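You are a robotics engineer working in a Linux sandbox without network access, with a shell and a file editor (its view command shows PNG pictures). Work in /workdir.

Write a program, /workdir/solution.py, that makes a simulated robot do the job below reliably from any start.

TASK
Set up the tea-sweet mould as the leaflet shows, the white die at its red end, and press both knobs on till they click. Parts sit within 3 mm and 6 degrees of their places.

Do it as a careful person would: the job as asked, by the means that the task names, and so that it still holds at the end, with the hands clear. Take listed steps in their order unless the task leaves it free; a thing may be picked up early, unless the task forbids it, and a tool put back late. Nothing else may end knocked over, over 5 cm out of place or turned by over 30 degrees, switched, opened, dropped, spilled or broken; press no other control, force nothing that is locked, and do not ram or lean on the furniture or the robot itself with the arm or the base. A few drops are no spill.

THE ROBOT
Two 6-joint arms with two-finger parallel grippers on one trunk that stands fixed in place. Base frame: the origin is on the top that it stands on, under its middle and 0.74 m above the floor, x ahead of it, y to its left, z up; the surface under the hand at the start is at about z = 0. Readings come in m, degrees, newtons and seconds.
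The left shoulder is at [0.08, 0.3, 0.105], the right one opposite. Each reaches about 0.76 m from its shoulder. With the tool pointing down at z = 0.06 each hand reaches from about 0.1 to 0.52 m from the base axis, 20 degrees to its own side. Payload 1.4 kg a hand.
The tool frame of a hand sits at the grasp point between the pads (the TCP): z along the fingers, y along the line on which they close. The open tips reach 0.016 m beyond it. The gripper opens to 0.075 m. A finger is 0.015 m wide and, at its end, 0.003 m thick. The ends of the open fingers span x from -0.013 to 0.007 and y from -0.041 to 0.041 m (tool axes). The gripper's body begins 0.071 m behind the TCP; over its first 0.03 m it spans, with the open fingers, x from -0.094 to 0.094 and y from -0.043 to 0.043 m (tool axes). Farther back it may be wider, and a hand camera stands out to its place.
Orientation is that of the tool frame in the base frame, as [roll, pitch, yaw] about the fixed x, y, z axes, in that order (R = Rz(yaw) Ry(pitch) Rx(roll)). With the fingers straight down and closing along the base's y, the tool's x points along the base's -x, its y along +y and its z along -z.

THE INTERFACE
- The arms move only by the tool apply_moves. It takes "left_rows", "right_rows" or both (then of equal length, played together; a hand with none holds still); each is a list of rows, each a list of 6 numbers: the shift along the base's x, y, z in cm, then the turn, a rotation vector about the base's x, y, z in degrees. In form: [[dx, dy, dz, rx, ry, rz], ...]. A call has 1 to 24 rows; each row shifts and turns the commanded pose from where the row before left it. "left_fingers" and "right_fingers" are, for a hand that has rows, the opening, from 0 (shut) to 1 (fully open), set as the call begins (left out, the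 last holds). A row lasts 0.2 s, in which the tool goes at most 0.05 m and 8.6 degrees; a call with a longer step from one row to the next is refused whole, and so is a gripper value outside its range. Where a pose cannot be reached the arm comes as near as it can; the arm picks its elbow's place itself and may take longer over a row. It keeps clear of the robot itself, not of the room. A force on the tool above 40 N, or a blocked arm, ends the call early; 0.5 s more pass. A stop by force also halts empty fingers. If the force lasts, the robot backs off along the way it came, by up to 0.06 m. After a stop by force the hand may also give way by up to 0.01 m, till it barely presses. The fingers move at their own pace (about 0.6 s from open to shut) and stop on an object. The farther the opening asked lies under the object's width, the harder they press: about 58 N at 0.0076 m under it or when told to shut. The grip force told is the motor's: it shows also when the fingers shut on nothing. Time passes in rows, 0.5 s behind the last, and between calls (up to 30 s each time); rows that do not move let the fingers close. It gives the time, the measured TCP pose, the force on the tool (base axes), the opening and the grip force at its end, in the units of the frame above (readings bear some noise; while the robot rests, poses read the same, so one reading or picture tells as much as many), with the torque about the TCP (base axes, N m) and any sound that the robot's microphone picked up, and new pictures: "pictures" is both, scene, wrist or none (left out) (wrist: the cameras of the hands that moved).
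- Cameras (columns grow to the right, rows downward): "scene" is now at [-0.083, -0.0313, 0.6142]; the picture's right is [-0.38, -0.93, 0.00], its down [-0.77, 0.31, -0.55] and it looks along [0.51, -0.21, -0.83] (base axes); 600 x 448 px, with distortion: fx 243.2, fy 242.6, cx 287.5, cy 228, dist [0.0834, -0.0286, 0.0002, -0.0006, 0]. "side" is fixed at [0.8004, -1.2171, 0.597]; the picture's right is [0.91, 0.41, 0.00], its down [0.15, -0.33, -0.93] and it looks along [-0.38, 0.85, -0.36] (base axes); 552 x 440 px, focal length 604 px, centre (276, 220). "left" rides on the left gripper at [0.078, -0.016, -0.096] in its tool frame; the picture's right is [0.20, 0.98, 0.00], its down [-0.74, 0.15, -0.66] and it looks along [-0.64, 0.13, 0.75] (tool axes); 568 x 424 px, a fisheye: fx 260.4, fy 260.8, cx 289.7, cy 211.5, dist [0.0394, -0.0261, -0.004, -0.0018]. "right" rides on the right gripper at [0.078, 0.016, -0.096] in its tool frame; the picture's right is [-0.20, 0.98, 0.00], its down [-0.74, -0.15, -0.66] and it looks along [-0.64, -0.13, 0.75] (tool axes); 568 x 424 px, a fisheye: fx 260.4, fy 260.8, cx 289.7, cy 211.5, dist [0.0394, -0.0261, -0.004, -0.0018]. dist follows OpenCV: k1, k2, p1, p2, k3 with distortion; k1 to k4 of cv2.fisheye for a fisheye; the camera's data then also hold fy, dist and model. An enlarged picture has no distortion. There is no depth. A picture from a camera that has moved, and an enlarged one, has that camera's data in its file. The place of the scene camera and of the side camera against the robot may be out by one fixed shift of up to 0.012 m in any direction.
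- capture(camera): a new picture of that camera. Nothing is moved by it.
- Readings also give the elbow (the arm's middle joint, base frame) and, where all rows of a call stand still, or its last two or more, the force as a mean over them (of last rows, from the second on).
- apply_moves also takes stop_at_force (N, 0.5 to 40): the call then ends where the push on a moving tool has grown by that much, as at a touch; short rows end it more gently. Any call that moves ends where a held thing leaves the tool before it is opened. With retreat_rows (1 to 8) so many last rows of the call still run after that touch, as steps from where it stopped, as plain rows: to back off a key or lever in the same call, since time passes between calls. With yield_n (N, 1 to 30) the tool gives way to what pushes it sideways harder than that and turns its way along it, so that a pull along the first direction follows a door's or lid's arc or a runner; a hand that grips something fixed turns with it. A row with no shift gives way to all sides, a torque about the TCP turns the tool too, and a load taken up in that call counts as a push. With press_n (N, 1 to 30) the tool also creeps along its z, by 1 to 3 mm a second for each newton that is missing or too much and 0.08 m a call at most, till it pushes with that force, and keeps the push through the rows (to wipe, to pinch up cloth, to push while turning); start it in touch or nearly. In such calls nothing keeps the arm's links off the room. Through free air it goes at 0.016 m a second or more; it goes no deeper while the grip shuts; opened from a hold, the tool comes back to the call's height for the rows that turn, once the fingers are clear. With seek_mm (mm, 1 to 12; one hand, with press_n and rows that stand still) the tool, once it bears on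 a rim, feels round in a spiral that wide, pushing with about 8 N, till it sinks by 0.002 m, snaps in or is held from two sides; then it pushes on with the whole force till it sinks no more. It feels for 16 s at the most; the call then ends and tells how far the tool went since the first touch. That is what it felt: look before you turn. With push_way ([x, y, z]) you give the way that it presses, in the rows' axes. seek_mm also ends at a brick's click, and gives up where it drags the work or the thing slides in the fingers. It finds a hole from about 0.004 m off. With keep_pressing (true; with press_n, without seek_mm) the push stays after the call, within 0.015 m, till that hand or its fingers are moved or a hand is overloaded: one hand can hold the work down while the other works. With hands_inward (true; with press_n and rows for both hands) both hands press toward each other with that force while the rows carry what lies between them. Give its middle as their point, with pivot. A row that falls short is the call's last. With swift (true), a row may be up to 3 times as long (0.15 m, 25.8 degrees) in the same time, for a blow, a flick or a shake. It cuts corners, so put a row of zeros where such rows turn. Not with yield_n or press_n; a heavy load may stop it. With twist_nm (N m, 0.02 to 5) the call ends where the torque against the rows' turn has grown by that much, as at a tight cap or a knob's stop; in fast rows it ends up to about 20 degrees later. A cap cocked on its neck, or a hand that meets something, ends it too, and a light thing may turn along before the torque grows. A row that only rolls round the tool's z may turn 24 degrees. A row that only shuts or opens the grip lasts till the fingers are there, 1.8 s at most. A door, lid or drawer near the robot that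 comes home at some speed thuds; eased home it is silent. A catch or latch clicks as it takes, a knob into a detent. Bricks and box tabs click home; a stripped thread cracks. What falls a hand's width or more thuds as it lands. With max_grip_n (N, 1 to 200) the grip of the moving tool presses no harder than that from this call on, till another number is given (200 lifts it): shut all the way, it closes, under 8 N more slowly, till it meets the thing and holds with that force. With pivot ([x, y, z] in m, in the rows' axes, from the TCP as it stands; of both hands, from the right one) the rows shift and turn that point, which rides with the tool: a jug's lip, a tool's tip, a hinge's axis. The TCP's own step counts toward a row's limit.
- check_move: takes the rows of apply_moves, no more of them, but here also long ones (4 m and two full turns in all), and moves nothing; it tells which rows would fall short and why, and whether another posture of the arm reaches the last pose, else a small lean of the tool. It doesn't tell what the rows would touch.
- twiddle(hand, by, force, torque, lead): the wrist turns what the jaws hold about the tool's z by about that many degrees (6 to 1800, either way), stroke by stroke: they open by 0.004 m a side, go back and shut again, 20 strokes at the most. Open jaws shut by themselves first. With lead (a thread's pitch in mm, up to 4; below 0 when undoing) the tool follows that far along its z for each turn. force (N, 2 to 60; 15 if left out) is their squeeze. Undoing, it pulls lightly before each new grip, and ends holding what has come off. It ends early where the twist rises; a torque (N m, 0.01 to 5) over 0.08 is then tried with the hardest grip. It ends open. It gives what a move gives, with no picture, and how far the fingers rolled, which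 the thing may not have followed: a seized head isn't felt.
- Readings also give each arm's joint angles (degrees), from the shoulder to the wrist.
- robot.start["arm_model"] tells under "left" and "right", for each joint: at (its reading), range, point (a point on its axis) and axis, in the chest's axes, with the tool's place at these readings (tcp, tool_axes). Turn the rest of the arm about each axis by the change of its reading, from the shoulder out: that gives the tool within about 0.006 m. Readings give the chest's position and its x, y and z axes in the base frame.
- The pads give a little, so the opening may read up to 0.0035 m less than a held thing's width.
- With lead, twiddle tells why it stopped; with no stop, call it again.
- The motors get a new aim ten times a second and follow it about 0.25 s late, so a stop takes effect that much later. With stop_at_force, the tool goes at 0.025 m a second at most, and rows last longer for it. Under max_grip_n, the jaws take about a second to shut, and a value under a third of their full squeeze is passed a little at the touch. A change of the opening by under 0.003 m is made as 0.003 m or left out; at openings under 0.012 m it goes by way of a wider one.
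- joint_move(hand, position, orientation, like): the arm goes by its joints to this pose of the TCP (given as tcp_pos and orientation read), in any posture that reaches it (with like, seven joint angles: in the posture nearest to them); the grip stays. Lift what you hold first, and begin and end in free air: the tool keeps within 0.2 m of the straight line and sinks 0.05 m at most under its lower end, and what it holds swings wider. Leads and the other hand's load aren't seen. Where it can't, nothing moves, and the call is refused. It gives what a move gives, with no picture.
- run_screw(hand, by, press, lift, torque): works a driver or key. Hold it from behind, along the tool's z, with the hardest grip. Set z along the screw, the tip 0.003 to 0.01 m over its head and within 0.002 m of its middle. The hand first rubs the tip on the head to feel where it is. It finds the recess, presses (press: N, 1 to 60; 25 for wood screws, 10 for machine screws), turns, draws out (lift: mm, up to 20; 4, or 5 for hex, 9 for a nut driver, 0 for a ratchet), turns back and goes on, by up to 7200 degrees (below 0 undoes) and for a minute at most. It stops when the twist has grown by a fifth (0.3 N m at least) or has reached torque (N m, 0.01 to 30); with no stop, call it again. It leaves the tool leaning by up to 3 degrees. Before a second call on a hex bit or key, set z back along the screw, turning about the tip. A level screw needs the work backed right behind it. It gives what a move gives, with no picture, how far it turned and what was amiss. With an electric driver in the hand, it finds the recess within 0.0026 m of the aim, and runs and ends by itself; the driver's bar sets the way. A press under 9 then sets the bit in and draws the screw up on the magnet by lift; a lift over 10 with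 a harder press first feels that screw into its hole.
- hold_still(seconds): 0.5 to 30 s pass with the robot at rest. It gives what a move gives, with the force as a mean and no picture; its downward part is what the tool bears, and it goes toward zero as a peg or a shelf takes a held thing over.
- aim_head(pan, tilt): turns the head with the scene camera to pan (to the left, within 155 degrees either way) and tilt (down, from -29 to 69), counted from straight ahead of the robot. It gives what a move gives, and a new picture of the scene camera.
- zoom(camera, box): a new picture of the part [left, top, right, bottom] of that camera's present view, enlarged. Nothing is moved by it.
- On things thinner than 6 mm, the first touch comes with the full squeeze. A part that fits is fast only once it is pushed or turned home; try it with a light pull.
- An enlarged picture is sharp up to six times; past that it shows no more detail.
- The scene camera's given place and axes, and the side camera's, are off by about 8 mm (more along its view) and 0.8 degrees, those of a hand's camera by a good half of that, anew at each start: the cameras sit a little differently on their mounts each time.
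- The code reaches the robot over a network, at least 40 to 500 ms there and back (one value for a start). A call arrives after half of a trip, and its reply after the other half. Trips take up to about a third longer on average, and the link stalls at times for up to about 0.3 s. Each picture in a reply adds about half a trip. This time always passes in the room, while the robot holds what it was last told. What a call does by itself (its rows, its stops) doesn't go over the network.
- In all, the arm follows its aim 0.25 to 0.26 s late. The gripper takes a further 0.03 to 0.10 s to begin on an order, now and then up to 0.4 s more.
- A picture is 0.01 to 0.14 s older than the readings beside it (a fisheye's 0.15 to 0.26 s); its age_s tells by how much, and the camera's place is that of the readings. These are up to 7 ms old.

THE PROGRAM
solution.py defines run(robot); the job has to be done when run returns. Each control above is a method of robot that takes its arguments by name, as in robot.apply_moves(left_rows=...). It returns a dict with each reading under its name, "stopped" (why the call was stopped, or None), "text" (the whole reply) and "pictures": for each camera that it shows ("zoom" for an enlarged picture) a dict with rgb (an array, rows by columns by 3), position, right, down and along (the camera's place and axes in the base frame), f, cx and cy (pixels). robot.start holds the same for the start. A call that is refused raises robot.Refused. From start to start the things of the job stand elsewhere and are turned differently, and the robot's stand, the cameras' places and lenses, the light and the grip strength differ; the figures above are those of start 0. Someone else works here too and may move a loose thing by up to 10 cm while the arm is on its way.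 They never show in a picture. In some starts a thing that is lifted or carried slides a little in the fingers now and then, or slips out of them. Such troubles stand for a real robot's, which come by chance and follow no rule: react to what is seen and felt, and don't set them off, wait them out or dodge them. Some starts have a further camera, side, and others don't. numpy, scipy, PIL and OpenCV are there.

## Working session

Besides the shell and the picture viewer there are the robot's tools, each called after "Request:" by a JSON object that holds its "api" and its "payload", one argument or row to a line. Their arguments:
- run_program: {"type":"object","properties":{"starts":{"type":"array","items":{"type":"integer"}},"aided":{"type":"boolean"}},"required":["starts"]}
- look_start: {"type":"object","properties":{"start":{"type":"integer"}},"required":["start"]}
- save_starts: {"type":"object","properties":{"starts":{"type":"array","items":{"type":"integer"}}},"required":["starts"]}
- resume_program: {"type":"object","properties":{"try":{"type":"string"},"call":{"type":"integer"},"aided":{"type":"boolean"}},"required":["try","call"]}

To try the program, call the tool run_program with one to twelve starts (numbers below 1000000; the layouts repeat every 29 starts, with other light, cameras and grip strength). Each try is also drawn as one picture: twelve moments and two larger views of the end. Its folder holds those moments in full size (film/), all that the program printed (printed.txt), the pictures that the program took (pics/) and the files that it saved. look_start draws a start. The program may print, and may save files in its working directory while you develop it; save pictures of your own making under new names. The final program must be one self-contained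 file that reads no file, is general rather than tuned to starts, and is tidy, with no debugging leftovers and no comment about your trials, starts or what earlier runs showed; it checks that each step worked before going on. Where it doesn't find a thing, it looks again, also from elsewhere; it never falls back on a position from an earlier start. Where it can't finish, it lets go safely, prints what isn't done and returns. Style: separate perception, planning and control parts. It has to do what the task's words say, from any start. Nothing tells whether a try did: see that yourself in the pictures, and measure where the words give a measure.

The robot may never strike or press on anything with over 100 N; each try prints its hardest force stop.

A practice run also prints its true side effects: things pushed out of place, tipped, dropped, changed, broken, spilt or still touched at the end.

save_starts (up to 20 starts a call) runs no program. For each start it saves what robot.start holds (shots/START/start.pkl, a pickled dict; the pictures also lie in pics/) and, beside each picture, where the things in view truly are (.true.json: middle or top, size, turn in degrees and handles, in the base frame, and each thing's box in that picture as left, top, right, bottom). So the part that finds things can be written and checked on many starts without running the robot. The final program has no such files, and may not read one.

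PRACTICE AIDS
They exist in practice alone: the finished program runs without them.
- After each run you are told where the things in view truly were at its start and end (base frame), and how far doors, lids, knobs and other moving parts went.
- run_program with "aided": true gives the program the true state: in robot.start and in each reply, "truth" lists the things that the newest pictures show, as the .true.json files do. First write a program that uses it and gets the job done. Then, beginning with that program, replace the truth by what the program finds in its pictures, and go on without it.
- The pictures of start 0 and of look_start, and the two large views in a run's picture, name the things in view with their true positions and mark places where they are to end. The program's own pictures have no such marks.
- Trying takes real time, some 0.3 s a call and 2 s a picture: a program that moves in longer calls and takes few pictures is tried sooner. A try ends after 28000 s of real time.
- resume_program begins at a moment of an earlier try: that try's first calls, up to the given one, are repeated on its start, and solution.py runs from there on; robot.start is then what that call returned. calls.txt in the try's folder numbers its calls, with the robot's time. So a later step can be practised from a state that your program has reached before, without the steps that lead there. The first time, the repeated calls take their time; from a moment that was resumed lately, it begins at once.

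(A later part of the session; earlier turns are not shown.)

Request:
{"api": "run_program", "payload": {
  "starts": [348,349,350,351,352,353,354,355,356,357,366,369]
}}

```text
start 348: the program ran to its end; ended at 742 s after 351 calls; force stops 0; side effects: none; picture: runs/041_start348/film.png
truly, at the start (base frame, m): sweet mould base middle [0.27, -0.15, 0.038], turned -94.0 degrees; rest stick middle [0.519, -0.445, 0.011], turned -50.0 degrees; rest stick middle [0.339, -0.449, 0.018], turned 2.0 degrees; white flower die middle [0.337, 0.134, 0.027], turned -91.0 degrees; yellow flower die middle [0.276, 0.199, 0.027], turned -91.0 degrees; green flower die middle [0.467, 0.05, 0.02], turned -44.0 degrees; pink flower die middle [0.275, 0.135, 0.027], turned -91.0 degrees; blue flower die middle [0.4, 0.197, 0.027], turned -91.0 degrees; black flower die middle [0.338, 0.198, 0.027], turned -91.0 degrees; six-hole board middle [0.37, -0.143, 0.01], turned -90.0 degrees; wooden knob middle [0.273, -0.42, 0.02], turned -88.0 degrees; wooden knob middle [0.275, -0.484, 0.02], turned -88.0 degrees; fittings tray middle [0.329, -0.449, 0.006], turned -88.0 degrees; die tray middle [0.337, 0.166, 0.006], turned -91.0 degrees
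truly, at the end (base frame, m): sweet mould base middle [0.27, -0.15, 0.038], turned -94.0 degrees; rest stick middle [0.261, -0.285, 0.033], turned 86.0 degrees; rest stick middle [0.28, -0.014, 0.033], turned 86.0 degrees; white flower die middle [0.278, -0.045, 0.036], turned -124.0 degrees; yellow flower die middle [0.275, -0.087, 0.036], turned -124.0 degrees; green flower die middle [0.272, -0.128, 0.036], turned -78.0 degrees; pink flower die middle [0.269, -0.171, 0.036], turned -109.0 degrees; blue flower die middle [0.266, -0.212, 0.036], turned -140.0 degrees; black flower die middle [0.264, -0.254, 0.036], turned -170.0 degrees; six-hole board middle [0.27, -0.149, 0.054], turned -94.0 degrees; wooden knob middle [0.281, 0.01, 0.078], turned 29.0 degrees; wooden knob middle [0.26, -0.309, 0.078], turned -47.0 degrees; fittings tray middle [0.329, -0.449, 0.006], turned -88.0 degrees
The mould is set up.

start 349: the program ran to its end; ended at 840 s after 383 calls; force stops 0; side effects: none; picture: runs/041_start349/film.png
truly, at the start (base frame, m): sweet mould base middle [0.293, -0.14, 0.038], turned -89.0 degrees; rest stick middle [0.452, -0.306, 0.011], turned 180.0 degrees; rest stick middle [0.318, -0.448, 0.018], turned 11.0 degrees; white flower die middle [0.334, 0.135, 0.027], turned -96.0 degrees; yellow flower die middle [0.279, 0.205, 0.027], turned -96.0 degrees; green flower die middle [0.486, 0.104, 0.02], turned -49.0 degrees; pink flower die middle [0.272, 0.142, 0.027], turned -96.0 degrees; blue flower die middle [0.589, 0.141, 0.02], turned 63.0 degrees; black flower die middle [0.341, 0.199, 0.027], turned -96.0 degrees; six-hole board middle [0.39, -0.14, 0.01], turned -90.0 degrees; wooden knob middle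 [0.248, -0.429, 0.02], turned -79.0 degrees; wooden knob middle [0.261, -0.492, 0.02], turned -79.0 degrees; die tray middle [0.337, 0.167, 0.006], turned -96.0 degrees; fittings tray middle [0.308, -0.45, 0.006], turned -79.0 degrees; tea-sweet mould leaflet middle [0.6, -0.175, 0.133], turned -97.0 degrees
truly, at the end (base frame, m): sweet mould base middle [0.293, -0.14, 0.038], turned -89.0 degrees; rest stick middle [0.293, -0.005, 0.033], turned 90.0 degrees; rest stick middle [0.295, -0.275, 0.033], turned 90.0 degrees; white flower die middle [0.292, -0.035, 0.036], turned -125.0 degrees; yellow flower die middle [0.293, -0.077, 0.036], turned -140.0 degrees; green flower die middle [0.293, -0.119, 0.036], turned -78.0 degrees; pink flower die middle [0.294, -0.161, 0.036], turned -80.0 degrees; blue flower die middle [0.294, -0.203, 0.036], turned 19.0 degrees; black flower die middle [0.295, -0.246, 0.036], turned -140.0 degrees; six-hole board middle [0.294, -0.14, 0.054], turned -89.0 degrees; wooden knob middle [0.291, 0.02, 0.078], turned 43.0 degrees; wooden knob middle [0.295, -0.3, 0.078], turned -32.0 degrees; fittings tray middle [0.308, -0.45, 0.006], turned -79.0 degrees; die tray middle [0.337, 0.167, 0.006], turned -96.0 degrees
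The mould is set up.

start 350: the program ran to its end; ended at 1009 s after 473 calls; force stops 0; side effects: none; picture: runs/041_start350/film.png
truly, at the start (base frame, m): sweet mould base middle [0.271, -0.15, 0.038], turned -94.0 degrees; rest stick middle [0.502, -0.469, 0.011], turned 136.0 degrees; rest stick middle [0.314, -0.449, 0.018], turned 4.0 degrees; white flower die middle [0.329, 0.136, 0.027], turned -86.0 degrees; yellow flower die middle [0.263, 0.195, 0.027], turned -86.0 degrees; green flower die middle [0.445, 0.07, 0.02], turned -103.0 degrees; pink flower die middle [0.267, 0.131, 0.027], turned -86.0 degrees; blue flower die middle [0.481, 0.151, 0.02], turned 172.0 degrees; black flower die middle [0.324, 0.2, 0.027], turned -86.0 degrees; six-hole board middle [0.406, -0.147, 0.01], turned -90.0 degrees; wooden knob middle [0.248, -0.421, 0.02], turned -86.0 degrees; wooden knob middle [0.252, -0.485, 0.02], turned -86.0 degrees; fittings tray middle [0.304, -0.45, 0.006], turned -86.0 degrees; die tray middle [0.327, 0.168, 0.006], turned -86.0 degrees
truly, at the end (base frame, m): sweet mould base middle [0.271, -0.15, 0.038], turned -94.0 degrees; rest stick middle [0.261, -0.285, 0.033], turned 86.0 degrees; rest stick middle [0.28, -0.015, 0.033], turned 86.0 degrees; white flower die middle [0.279, -0.046, 0.036], turned -135.0 degrees; yellow flower die middle [0.276, -0.087, 0.036], turned -149.0 degrees; green flower die middle [0.272, -0.129, 0.036], turned -92.0 degrees; pink flower die middle [0.269, -0.171, 0.036], turned -90.0 degrees; blue flower die middle [0.266, -0.213, 0.036], turned 152.0 degrees; black flower die middle [0.263, -0.255, 0.036], turned -75.0 degrees; six-hole board middle [0.271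, -0.151, 0.054], turned -94.0 degrees; wooden knob middle [0.283, 0.009, 0.078], turned 29.0 degrees; wooden knob middle [0.258, -0.31, 0.078], turned -46.0 degrees; fittings tray middle [0.304, -0.45, 0.006], turned -86.0 degrees
Trouble: the right arm was stopped: stopped in row 5 (right hand): the held thing left the tool; the commanded pose is now the measured one
Trouble: the stick does not stay in one place
The mould is set up.

start 351: the program ran to its end; ended at 878 s after 383 calls; force stops 0; side effects: none; picture: runs/041_start351/film.png
truly, at the start (base frame, m): sweet mould base middle [0.358, -0.185, 0.038], turned -44.0 degrees; rest stick middle [0.628, -0.193, 0.011], turned -136.0 degrees; rest stick middle [0.618, -0.349, 0.018], turned 42.0 degrees; white flower die middle [0.221, 0.048, 0.027], turned -45.0 degrees; yellow flower die middle [0.132, 0.049, 0.027], turned -45.0 degrees; green flower die middle [0.372, 0.056, 0.02], turned -142.0 degrees; pink flower die middle [0.177, 0.004, 0.027], turned -45.0 degrees; blue flower die middle [0.339, 0.141, 0.02], turned 132.0 degrees; black flower die middle [0.175, 0.093, 0.027], turned -45.0 degrees; six-hole board middle [0.444, -0.12, 0.01], turned -50.0 degrees; wooden knob middle [0.358, -0.487, 0.013], turned -152.0 degrees; wooden knob middle [0.591, -0.416, 0.02], turned -48.0 degrees; fittings tray middle [0.611, -0.356, 0.006], turned -48.0 degrees; tea-sweet mould leaflet middle [0.597, 0.05, 0.133], turned -43.0 degrees; die tray middle [0.198, 0.071, 0.006], turned -45.0 degrees
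truly, at the end (base frame, m): sweet mould base middle [0.358, -0.185, 0.038], turned -44.0 degrees; rest stick middle [0.261, -0.091, 0.033], turned -44.0 degrees; rest stick middle [0.456, -0.279, 0.033], turned 136.0 degrees; white flower die middle [0.282, -0.112, 0.036], turned -103.0 degrees; yellow flower die middle [0.313, -0.141, 0.036], turned -120.0 degrees; green flower die middle [0.343, -0.17, 0.036], turned 159.0 degrees; pink flower die middle [0.373, -0.199, 0.036], turned -104.0 degrees; blue flower die middle [0.404, -0.228, 0.036], turned 88.0 degrees; black flower die middle [0.434, -0.258, 0.036], turned -149.0 degrees; six-hole board middle [0.358, -0.184, 0.054], turned -44.0 degrees; wooden knob middle [0.243, -0.074, 0.078], turned -71.0 degrees; wooden knob middle [0.474, -0.296, 0.078], turned -28.0 degrees
The mould is set up.

start 352: the program ran to its end; ended at 1158 s after 548 calls; force stops 0; side effects: none; picture: runs/041_start352/film.png
truly, at the start (base frame, m): sweet mould base middle [0.369, -0.166, 0.038], turned -45.0 degrees; rest stick middle [0.814, -0.297, 0.011], turned -153.0 degrees; rest stick middle [0.629, -0.346, 0.018], turned 45.0 degrees; white flower die middle [0.203, 0.034, 0.027], turned -44.0 degrees; yellow flower die middle [0.114, 0.033, 0.027], turned -44.0 degrees; green flower die middle [0.312, 0.098, 0.02], turned -143.0 degrees; pink flower die middle [0.16, -0.011, 0.027], turned -44.0 degrees; blue flower die middle [0.237, 0.102, 0.027], turned -11.0 degrees; black flower die middle [0.157, 0.078, 0.027], turned -44.0 degrees; six-hole board middle [0.479, -0.086, 0.01], turned -41.0 degrees; wooden knob middle [0.43, -0.376, 0.013], turned -143.0 degrees; wooden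 knob middle [0.539, -0.363, 0.02], turned -19.0 degrees; fittings tray middle [0.622, -0.354, 0.006], turned -45.0 degrees; tea-sweet mould leaflet middle [0.588, 0.066, 0.133], turned -46.0 degrees; die tray middle [0.18, 0.056, 0.006], turned -44.0 degrees
truly, at the end (base frame, m): sweet mould base middle [0.369, -0.166, 0.038], turned -45.0 degrees; rest stick middle [0.465, -0.262, 0.033], turned -45.0 degrees; rest stick middle [0.273, -0.07, 0.033], turned 135.0 degrees; white flower die middle [0.296, -0.091, 0.036], turned -14.0 degrees; yellow flower die middle [0.325, -0.121, 0.036], turned -119.0 degrees; green flower die middle [0.354, -0.151, 0.036], turned -144.0 degrees; pink flower die middle [0.385, -0.181, 0.036], turned -119.0 degrees; blue flower die middle [0.413, -0.21, 0.036], turned -87.0 degrees; black flower die middle [0.443, -0.241, 0.036], turned -149.0 degrees; six-hole board middle [0.369, -0.166, 0.054], turned -45.0 degrees; wooden knob middle [0.257, -0.052, 0.078], turned -82.0 degrees; wooden knob middle [0.482, -0.279, 0.078], turned -5.0 degrees
Trouble: the rest stick at the plain end does not sit well in its place
Trouble: no hand can take the stick
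Trouble: no hand can take the stick
Trouble: no hand can take the stick
Trouble: no hand can take the stick
Trouble: no hand can take the stick
Trouble: the stick is not where it was
The mould is set up.

start 353: the program ran to its end; ended at 881 s after 382 calls; force stops 0; side effects: none; picture: runs/041_start353/film.png
truly, at the start (base frame, m): sweet mould base middle [0.277, -0.092, 0.038], turned -90.0 degrees; rest stick middle [0.486, -0.339, 0.011], turned 87.0 degrees; rest stick middle [0.313, -0.379, 0.018], turned 0.0 degrees; white flower die middle [0.359, 0.178, 0.027], turned -87.0 degrees; yellow flower die middle [0.294, 0.239, 0.027], turned -87.0 degrees; green flower die middle [0.421, 0.181, 0.027], turned -87.0 degrees; pink flower die middle [0.163, 0.092, 0.02], turned 110.0 degrees; blue flower die middle [0.418, 0.245, 0.027], turned -87.0 degrees; black flower die middle [0.356, 0.242, 0.027], turned -87.0 degrees; six-hole board middle [0.387, -0.07, 0.01], turned -87.0 degrees; wooden knob middle [0.234, -0.318, 0.02], turned 37.0 degrees; wooden knob middle [0.249, -0.411, 0.02], turned -90.0 degrees; die tray middle [0.358, 0.21, 0.006], turned -87.0 degrees; fittings tray middle [0.303, -0.379, 0.006], turned -90.0 degrees; tea-sweet mould leaflet middle [0.592, -0.08, 0.133], turned -86.0 degrees
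truly, at the end (base frame, m): sweet mould base middle [0.277, -0.092, 0.038], turned -90.0 degrees; rest stick middle [0.277, -0.228, 0.033], turned 90.0 degrees; rest stick middle [0.276, 0.043, 0.033], turned 90.0 degrees; white flower die middle [0.276, 0.013, 0.036], turned -162.0 degrees; yellow flower die middle [0.277, -0.03, 0.036], turned -147.0 degrees; green flower die middle [0.276, -0.072, 0.036], turned -101.0 degrees; pink flower die middle [0.277, -0.113, 0.036], turned 111.0 degrees; blue flower die middle [0.276, -0.155, 0.036], turned -147.0 degrees; black flower die middle [0.277, -0.197, 0.036], turned -148.0 degrees; six-hole board middle [0.277, -0.093, 0.054], turned -90.0 degrees; wooden knob middle [0.276, 0.068, 0.078], turned 171.0 degrees; wooden knob middle [0.277, -0.252, 0.078], turned -45.0 degrees; fittings tray middle [0.303, -0.379, 0.006], turned -90.0 degrees; die tray middle [0.358, 0.21, 0.006], turned -87.0 degrees
truly, parts that move: brown mailer right outer wall turns from 90 (shut) to 0 (open) degrees: -0 at the start, -0 to -0 on the way, -0 at the end; brown mailer front wall turns from 90 (shut) to 0 (open) degrees: 0 at the start, 0 to 0 on the way, 0 at the end; brown mailer right front ear turns from 90 (shut) to 0 (open) degrees: -0 at the start, -0 to -0 on the way, -0 at the end
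The mould is set up.

start 354: the program ran to its end; ended at 850 s after 355 calls; force stops 0; side effects: none; picture: runs/041_start354/film.png
truly, at the start (base frame, m): sweet mould base middle [0.279, -0.143, 0.038], turned -90.0 degrees; rest stick middle [0.41, -0.444, 0.018], turned -2.0 degrees; rest stick middle [0.355, -0.443, 0.018], turned -2.0 degrees; white flower die middle [0.33, 0.13, 0.027], turned -91.0 degrees; yellow flower die middle [0.268, 0.195, 0.027], turned -91.0 degrees; green flower die middle [0.392, 0.13, 0.027], turned -91.0 degrees; pink flower die middle [0.18, 0.049, 0.02], turned 10.0 degrees; blue flower die middle [0.392, 0.194, 0.027], turned -91.0 degrees; black flower die middle [0.33, 0.194, 0.027], turned -91.0 degrees; six-hole board middle [0.412, -0.137, 0.01], turned -83.0 degrees; wooden knob middle [0.278, -0.381, 0.02], turned -26.0 degrees; wooden knob middle [0.289, -0.473, 0.02], turned -92.0 degrees; die tray middle [0.33, 0.162, 0.006], turned -91.0 degrees; fittings tray middle [0.345, -0.442, 0.006], turned -92.0 degrees; tea-sweet mould leaflet middle [0.582, -0.134, 0.133], turned -89.0 degrees
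truly, at the end (base frame, m): sweet mould base middle [0.279, -0.143, 0.038], turned -90.0 degrees; rest stick middle [0.281, -0.277, 0.033], turned 90.0 degrees; rest stick middle [0.28, -0.008, 0.033], turned 89.0 degrees; white flower die middle [0.279, -0.038, 0.036], turned -135.0 degrees; yellow flower die middle [0.279, -0.08, 0.036], turned -136.0 degrees; green flower die middle [0.279, -0.121, 0.036], turned -105.0 degrees; pink flower die middle [0.279, -0.164, 0.036], turned 10.0 degrees; blue flower die middle [0.28, -0.205, 0.036], turned -151.0 degrees; black flower die middle [0.28, -0.248, 0.036], turned -75.0 degrees; six-hole board middle [0.279, -0.143, 0.054], turned -90.0 degrees; wooden knob middle [0.279, 0.017, 0.078], turned 36.0 degrees; wooden knob middle [0.279, -0.303, 0.078], turned -62.0 degrees; fittings tray middle [0.343, -0.444, 0.006], turned -92.0 degrees; die tray middle [0.33, 0.162, 0.006], turned -91.0 degrees
The mould is set up.

start 355: the program ran to its end; ended at 922 s after 374 calls; force stops 0; side effects: none; picture: runs/041_start355/film.png
truly, at the start (base frame, m): sweet mould base middle [0.278, -0.127, 0.038], turned -83.0 degrees; rest stick middle [0.526, -0.439, 0.011], turned 146.0 degrees; rest stick middle [0.338, -0.448, 0.018], turned -5.0 degrees; white flower die middle [0.34, 0.128, 0.027], turned -90.0 degrees; yellow flower die middle [0.278, 0.192, 0.027], turned -90.0 degrees; green flower die middle [0.448, -0.007, 0.02], turned -82.0 degrees; pink flower die middle [0.278, 0.128, 0.027], turned -90.0 degrees; blue flower die middle [0.518, 0.106, 0.02], turned -122.0 degrees; black flower die middle [0.34, 0.192, 0.027], turned -90.0 degrees; six-hole board middle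 [0.39, -0.14, 0.01], turned -90.0 degrees; wooden knob middle [0.276, -0.411, 0.02], turned -95.0 degrees; wooden knob middle [0.271, -0.475, 0.02], turned -95.0 degrees; fittings tray middle [0.328, -0.448, 0.006], turned -95.0 degrees; die tray middle [0.34, 0.16, 0.006], turned -90.0 degrees
truly, at the end (base frame, m): sweet mould base middle [0.278, -0.127, 0.038], turned -83.0 degrees; rest stick middle [0.295, -0.261, 0.033], turned -83.0 degrees; rest stick middle [0.262, 0.007, 0.033], turned 97.0 degrees; white flower die middle [0.266, -0.022, 0.036], turned -113.0 degrees; yellow flower die middle [0.271, -0.064, 0.036], turned -159.0 degrees; green flower die middle [0.276, -0.106, 0.036], turned -15.0 degrees; pink flower die middle [0.281, -0.147, 0.036], turned -128.0 degrees; blue flower die middle [0.287, -0.189, 0.036], turned -145.0 degrees; black flower die middle [0.291, -0.231, 0.036], turned -68.0 degrees; six-hole board middle [0.278, -0.127, 0.054], turned -83.0 degrees; wooden knob middle [0.259, 0.032, 0.078], turned -28.0 degrees; wooden knob middle [0.298, -0.286, 0.078], turned -43.0 degrees; fittings tray middle [0.328, -0.448, 0.006], turned -95.0 degrees
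The mould is set up.

start 356: the program ran to its end; ended at 927 s after 389 calls; force stops 0; side effects: none; picture: runs/041_start356/film.png
truly, at the start (base frame, m): sweet mould base middle [0.283, -0.201, 0.038], turned -86.0 degrees; rest stick middle [0.5, -0.548, 0.011], turned -170.0 degrees; rest stick middle [0.35, -0.49, 0.018], turned 0.0 degrees; white flower die middle [0.324, 0.074, 0.027], turned -89.0 degrees; yellow flower die middle [0.261, 0.137, 0.027], turned -89.0 degrees; green flower die middle [0.591, 0.068, 0.02], turned -34.0 degrees; pink flower die middle [0.262, 0.073, 0.027], turned -89.0 degrees; blue flower die middle [0.385, 0.14, 0.027], turned -89.0 degrees; black flower die middle [0.323, 0.138, 0.027], turned -89.0 degrees; six-hole board middle [0.404, -0.171, 0.01], turned -87.0 degrees; wooden knob middle [0.132, -0.396, 0.013], turned -55.0 degrees; wooden knob middle [0.285, -0.522, 0.02], turned -90.0 degrees; fittings tray middle [0.34, -0.49, 0.006], turned -90.0 degrees; die tray middle [0.324, 0.106, 0.006], turned -89.0 degrees
truly, at the end (base frame, m): sweet mould base middle [0.284, -0.201, 0.038], turned -86.0 degrees; rest stick middle [0.292, -0.336, 0.033], turned -86.0 degrees; rest stick middle [0.274, -0.066, 0.033], turned 94.0 degrees; white flower die middle [0.276, -0.096, 0.036], turned -114.0 degrees; yellow flower die middle [0.28, -0.137, 0.036], turned -69.0 degrees; green flower die middle [0.282, -0.18, 0.036], turned -89.0 degrees; pink flower die middle [0.286, -0.221, 0.036], turned -144.0 degrees; blue flower die middle [0.288, -0.263, 0.036], turned -85.0 degrees; black flower die middle [0.291, -0.306, 0.036], turned 141.0 degrees; six-hole board middle [0.284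, -0.201, 0.054], turned -86.0 degrees; wooden knob middle [0.295, -0.36, 0.078], turned -80.0 degrees; wooden knob middle [0.272, -0.041, 0.078], turned 4.0 degrees; fittings tray middle [0.34, -0.49, 0.006], turned -90.0 degrees
truly, parts that move: brown mailer right inner wall turns from 90 (shut) to 0 (open) degrees: 0 at the start, 0 to 0 on the way, 0 at the end; brown mailer right outer wall turns from 90 (shut) to 0 (open) degrees: -0 at the start, -0 to -0 on the way, -0 at the end; brown mailer front wall turns from 90 (shut) to 0 (open) degrees: 0 at the start, 0 to 0 on the way, 0 at the end; brown mailer right front ear turns from 90 (shut) to 0 (open) degrees: -0 at the start, -0 to -0 on the way, -0 at the end
The mould is set up.

start 357: the program ran to its end; ended at 1005 s after 442 calls; force stops 0; side effects: none; picture: runs/041_start357/film.png
truly, at the start (base frame, m): sweet mould base middle [0.381, -0.18, 0.038], turned -49.0 degrees; rest stick middle [0.671, -0.309, 0.018], turned 42.0 degrees; rest stick middle [0.63, -0.346, 0.018], turned 42.0 degrees; white flower die middle [0.22, 0.043, 0.027], turned -46.0 degrees; yellow flower die middle [0.131, 0.046, 0.027], turned -46.0 degrees; green flower die middle [0.264, 0.086, 0.027], turned -46.0 degrees; pink flower die middle [0.175, 0.0, 0.027], turned -46.0 degrees; blue flower die middle [0.433, 0.199, 0.02], turned -180.0 degrees; black flower die middle [0.175, 0.089, 0.027], turned -46.0 degrees; six-hole board middle [0.467, -0.101, 0.01], turned -48.0 degrees; wooden knob middle [0.394, -0.435, 0.013], turned 117.0 degrees; wooden knob middle [0.604, -0.413, 0.02], turned -48.0 degrees; fittings tray middle [0.623, -0.353, 0.006], turned -48.0 degrees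; die tray middle [0.197, 0.066, 0.006], turned -46.0 degrees; tea-sweet mould leaflet middle [0.618, 0.011, 0.133], turned -46.0 degrees
truly, at the end (base frame, m): sweet mould base middle [0.381, -0.18, 0.038], turned -49.0 degrees; rest stick middle [0.471, -0.281, 0.033], turned 131.0 degrees; rest stick middle [0.293, -0.078, 0.033], turned 131.0 degrees; white flower die middle [0.313, -0.1, 0.036], turned -126.0 degrees; yellow flower die middle [0.341, -0.132, 0.036], turned -128.0 degrees; green flower die middle [0.368, -0.164, 0.036], turned -111.0 degrees; pink flower die middle [0.395, -0.195, 0.036], turned -126.0 degrees; blue flower die middle [0.422, -0.227, 0.036], turned 37.0 degrees; black flower die middle [0.451, -0.259, 0.036], turned -156.0 degrees; six-hole board middle [0.382, -0.18, 0.054], turned -49.0 degrees; wooden knob middle [0.277, -0.059, 0.078], turned 172.0 degrees; wooden knob middle [0.486, -0.301, 0.078], turned -36.0 degrees
The mould is set up.

start 366: the program ran to its end; ended at 901 s after 411 calls; force stops 0; side effects: none; picture: runs/041_start366/film.png
truly, at the start (base frame, m): sweet mould base middle [0.365, -0.161, 0.038], turned -44.0 degrees; rest stick middle [0.761, -0.271, 0.011], turned 63.0 degrees; rest stick middle [0.62, -0.36, 0.018], turned 45.0 degrees; white flower die middle [0.221, 0.048, 0.027], turned -45.0 degrees; yellow flower die middle [0.132, 0.049, 0.027], turned -45.0 degrees; green flower die middle [0.304, 0.228, 0.02], turned -143.0 degrees; pink flower die middle [0.177, 0.004, 0.027], turned -45.0 degrees; blue flower die middle [0.221, 0.16, 0.027], turned 94.0 degrees; black flower die middle [0.175, 0.093, 0.027], turned -45.0 degrees; six-hole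 board middle [0.453, -0.118, 0.01], turned -46.0 degrees; wooden knob middle [0.33, -0.454, 0.013], turned -49.0 degrees; wooden knob middle [0.596, -0.428, 0.02], turned -45.0 degrees; fittings tray middle [0.613, -0.367, 0.006], turned -45.0 degrees; die tray middle [0.198, 0.071, 0.006], turned -45.0 degrees; tea-sweet mould leaflet middle [0.586, 0.034, 0.133], turned -47.0 degrees
truly, at the end (base frame, m): sweet mould base middle [0.365, -0.161, 0.038], turned -44.0 degrees; rest stick middle [0.462, -0.256, 0.033], turned 136.0 degrees; rest stick middle [0.268, -0.067, 0.033], turned 136.0 degrees; white flower die middle [0.29, -0.088, 0.036], turned -119.0 degrees; yellow flower die middle [0.319, -0.118, 0.036], turned -120.0 degrees; green flower die middle [0.35, -0.147, 0.036], turned 173.0 degrees; pink flower die middle [0.38, -0.176, 0.036], turned -120.0 degrees; blue flower die middle [0.41, -0.205, 0.036], turned 4.0 degrees; black flower die middle [0.44, -0.235, 0.036], turned -150.0 degrees; six-hole board middle [0.365, -0.161, 0.054], turned -44.0 degrees; wooden knob middle [0.25, -0.05, 0.078], turned 27.0 degrees; wooden knob middle [0.479, -0.273, 0.078], turned -29.0 degrees
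The mould is set up.

start 369: the program ran to its end; ended at 1266 s after 566 calls; force stops 0; side effects: none; picture: runs/041_start369/film.png
truly, at the start (base frame, m): sweet mould base middle [0.387, -0.165, 0.038], turned -45.0 degrees; rest stick middle [0.668, -0.308, 0.018], turned 45.0 degrees; rest stick middle [0.629, -0.346, 0.018], turned 45.0 degrees; white flower die middle [0.208, 0.037, 0.027], turned -37.0 degrees; yellow flower die middle [0.119, 0.026, 0.027], turned -37.0 degrees; green flower die middle [0.344, 0.209, 0.02], turned 139.0 degrees; pink flower die middle [0.171, -0.012, 0.027], turned -37.0 degrees; blue flower die middle [0.221, 0.21, 0.02], turned -159.0 degrees; black flower die middle [0.157, 0.076, 0.027], turned -37.0 degrees; six-hole board middle [0.465, -0.1, 0.01], turned -48.0 degrees; wooden knob middle [0.367, -0.403, 0.013], turned -23.0 degrees; wooden knob middle [0.606, -0.415, 0.02], turned -45.0 degrees; fittings tray middle [0.622, -0.354, 0.006], turned -45.0 degrees; tea-sweet mould leaflet middle [0.593, 0.051, 0.133], turned -46.0 degrees; die tray middle [0.182, 0.057, 0.006], turned -37.0 degrees
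truly, at the end (base frame, m): sweet mould base middle [0.387, -0.165, 0.038], turned -45.0 degrees; rest stick middle [0.484, -0.261, 0.033], turned 135.0 degrees; rest stick middle [0.292, -0.07, 0.033], turned 135.0 degrees; white flower die middle [0.313, -0.091, 0.036], turned -127.0 degrees; yellow flower die middle [0.343, -0.121, 0.036], turned -97.0 degrees; green flower die middle [0.373, -0.151, 0.036], turned 93.0 degrees; pink flower die middle [0.403, -0.18, 0.036], turned -165.0 degrees; blue flower die middle [0.433, -0.21, 0.036], turned 95.0 degrees; black flower die middle [0.463, -0.239, 0.036], turned -141.0 degrees; six-hole board middle [0.388, -0.166, 0.054], turned -45.0 degrees; wooden knob middle [0.274, -0.053, 0.078], turned 36.0 degrees; wooden knob middle [0.501, -0.278, 0.078], turned -29.0 degrees
Trouble: the right arm was stopped: stopped in row 6 (right hand): the held thing left the tool; the commanded pose is now the measured one
Trouble: the left arm was stopped: stopped in row 6 (left hand): the held thing left the tool; the commanded pose is now the measured one
Trouble: the right arm was stopped: stopped in row 11 (right hand): the held thing left the tool; the commanded pose is now the measured one
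The mould is set up.
```

```bash
cd /workdir; cat dev/meas.py; python dev/meas.py <<'EOF'
348 270 -150 -94 261 -285 86 280 -14 86 278 -45 275 -87 272 -128 269 -171 266 -212 264 -254 270 -149 -94 281 10 260 -309
349 293 -140 -89 293 -5 90 295 -275 90 292 -35 293 -77 293 -119 294 -161 294 -203 295 -246 294 -140 -89 291 20 295 -300
350 271 -150 -94 261 -285 86 280 -15 86 279 -46 276 -87 272 -129 269 -171 266 -213 263 -255 271 -151 -94 283 9 258 -310
351 358 -185 -44 261 -91 -44 456 -279 136 282 -112 313 -141 343 -170 373 -199 404 -228 434 -258 358 -184 -44 243 -74 474 -296
352 369 -166 -45 465 -262 -45 273 -70 135 296 -91 325 -121 354 -151 385 -181 413 -210 443 -241 369 -166 -45 257 -52 482 -279
353 277 -92 -90 277 -228 90 276 43 90 276 13 277 -30 276 -72 277 -113 276 -155 277 -197 277 -93 -90 276 68 277 -252
354 279 -143 -90 281 -277 90 280 -8 89 279 -38 279 -80 279 -121 279 -164 280 -205 280 -248 279 -143 -90 279 17 279 -303
355 278 -127 -83 295 -261 -83 262 7 97 266 -22 271 -64 276 -106 281 -147 287 -189 291 -231 278 -127 -83 259 32 298 -286
356 284 -201 -86 292 -336 -86 274 -66 94 276 -96 280 -137 282 -180 286 -221 288 -263 291 -306 284 -201 -86 295 -360 272 -41
357 381 -180 -49 471 -281 131 293 -78 131 313 -100 341 -132 368 -164 395 -195 422 -227 451 -259 382 -180 -49 277 -59 486 -301
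366 365 -161 -44 462 -256 136 268 -67 136 290 -88 319 -118 350 -147 380 -176 410 -205 440 -235 365 -161 -44 250 -50 479 -273
369 387 -165 -45 484 -261 135 292 -70 135 313 -91 343 -121 373 -151 403 -180 433 -210 463 -239 388 -166 -45 274 -53 501 -278
EOF
```

```text
"""Seat errors from the true end places (mm): base x y yaw; 2 sticks x y yaw; 6 dies; board x y yaw; 2 knobs."""
import sys,numpy as np
for l in sys.stdin:
    v=list(map(float,l.split()))
    if not v: continue
    s,v=int(v[0]),v[1:]; b,by=np.array(v[:2]),v[2]; st=np.array(v[3:9]).reshape(2,3); d=np.array(v[9:21]).reshape(6,2); bo=np.array(v[21:24]); k=np.array(v[24:28]).reshape(2,2)
    ax=k[0]-k[1]; ax/=np.linalg.norm(ax); ax*=np.sign(ax@[np.cos(np.radians(by)),np.sin(np.radians(by))]); R=np.array([ax,[-ax[1],ax[0]]]); yaw=np.degrees(np.arctan2(ax[1],ax[0]))
    f=lambda p:R@(p-b); sym=lambda p,x:np.linalg.norm(np.abs(f(p))-(x,0)); ang=lambda a:abs((a-yaw+90)%180-90)
    print(s,'sticks %.1f %.1f'%tuple(sym(p[:2],135) for p in st),'dies max %.1f'%max(np.linalg.norm(f(p)-(x,0)) for p,x in zip(d,range(-105,106,42))),'board %.1f'%np.linalg.norm(f(bo[:2])),'knobs %.1f'%max(sym(p,160) for p in k),'turn max %.1f'%max(ang(a) for a in (*st[:,2],bo[2])), 'axis vs base %.1f'%ang(by))
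348 sticks 0.3 1.7 dies max 1.2 board 1.0 knobs 0.8 turn max 0.2 axis vs base 0.2
349 sticks 1.7 0.3 dies max 1.2 board 1.0 knobs 0.0 turn max 0.7 axis vs base 0.3
350 sticks 0.7 1.6 dies max 0.7 board 1.0 knobs 0.7 turn max 0.5 axis vs base 0.5
351 sticks 0.6 0.8 dies max 0.9 board 1.0 knobs 0.7 turn max 0.1 axis vs base 0.1
352 sticks 1.0 1.0 dies max 1.2 board 0.0 knobs 0.7 turn max 0.3 axis vs base 0.3
353 sticks 1.1 0.6 dies max 1.4 board 1.0 knobs 0.5 turn max 0.2 axis vs base 0.2
354 sticks 2.2 1.0 dies max 1.4 board 0.0 knobs 0.0 turn max 1.0 axis vs base 0.0
355 sticks 0.6 0.4 dies max 1.4 board 0.0 knobs 0.6 turn max 0.0 axis vs base 0.0
356 sticks 1.7 0.5 dies max 1.3 board 0.0 knobs 0.8 turn max 0.1 axis vs base 0.1
357 sticks 2.1 0.3 dies max 1.4 board 1.0 knobs 0.6 turn max 0.2 axis vs base 0.2
366 sticks 0.9 0.3 dies max 1.3 board 0.0 knobs 0.7 turn max 0.2 axis vs base 0.2
369 sticks 1.5 0.9 dies max 1.4 board 1.4 knobs 0.9 turn max 0.3 axis vs base 0.3
```

View /workdir/runs/041_start352/film.png

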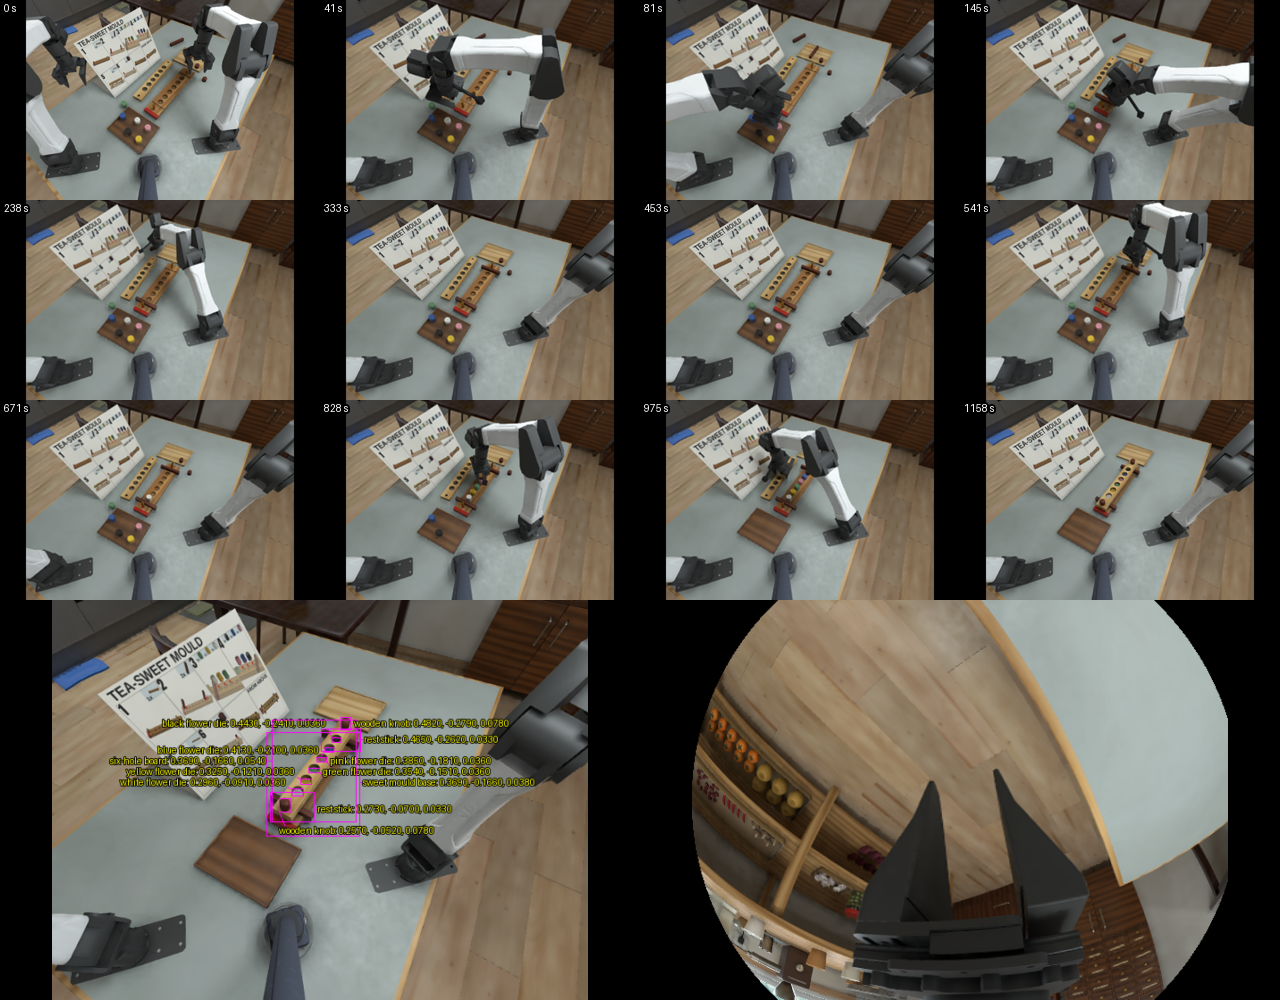

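```bash
cd /workdir; ls runs/041_start352; ls runs/041_start352/pics | grep png | sed -n '25,110p' | tr '\n' ' '; sed -n '110,215p' runs/041_start352/calls.txt | cut -c1-60 | paste - - - | column -t | cut -c1-150
```

```text
calls.txt
film
film.png
pics
printed.txt
solution.py
050_left.png 054_left.png 058_left.png 061_left.png 069_right.png 070_zoom.png 074_right.png 075_zoom.png 084_right.png 085_zoom.png 087_right.png 088_zoom.png 092_right.png 093_zoom.png 102_right.png 103_zoom.png 108_right.png 109_zoom.png 119_right.png 120_zoom.png 124_right.png 125_zoom.png 130_right.png 131_zoom.png 146_right.png 147_zoom.png 153_right.png 154_zoom.png 160_right.png 161_zoom.png 163_right.png 164_zoom.png 166_right.png 167_zoom.png 174_right.png 175_zoom.png 178_scene.png 179_zoom.png 180_zoom.png 181_zoom.png 182_zoom.png 183_zoom.png 184_zoom.png 185_zoom.png 188_right.png 189_zoom.png 192_right.png 193_zoom.png 196_scene.png 197_zoom.png 198_zoom.png 199_zoom.png 200_zoom.png 201_zoom.png 202_zoom.png 203_zoom.png 205_right.png 206_zoom.png 208_right.png 209_zoom.png 213_scene.png 214_zoom.png 215_zoom.png 216_zoom.png 217_zoom.png 218_zoom.png 219_zoom.png 220_zoom.png 222_right.png 223_zoom.png 225_right.png 226_zoom.png 230_scene.png 231_zoom.png 232_zoom.png 233_zoom.png 234_zoom.png 235_zoom.png 236_zoom.png 237_zoom.png 239_right.png 240_zoom.png 242_right.png 243_zoom.png 247_scene.png 248_zoom.png bash: column: command not found
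```

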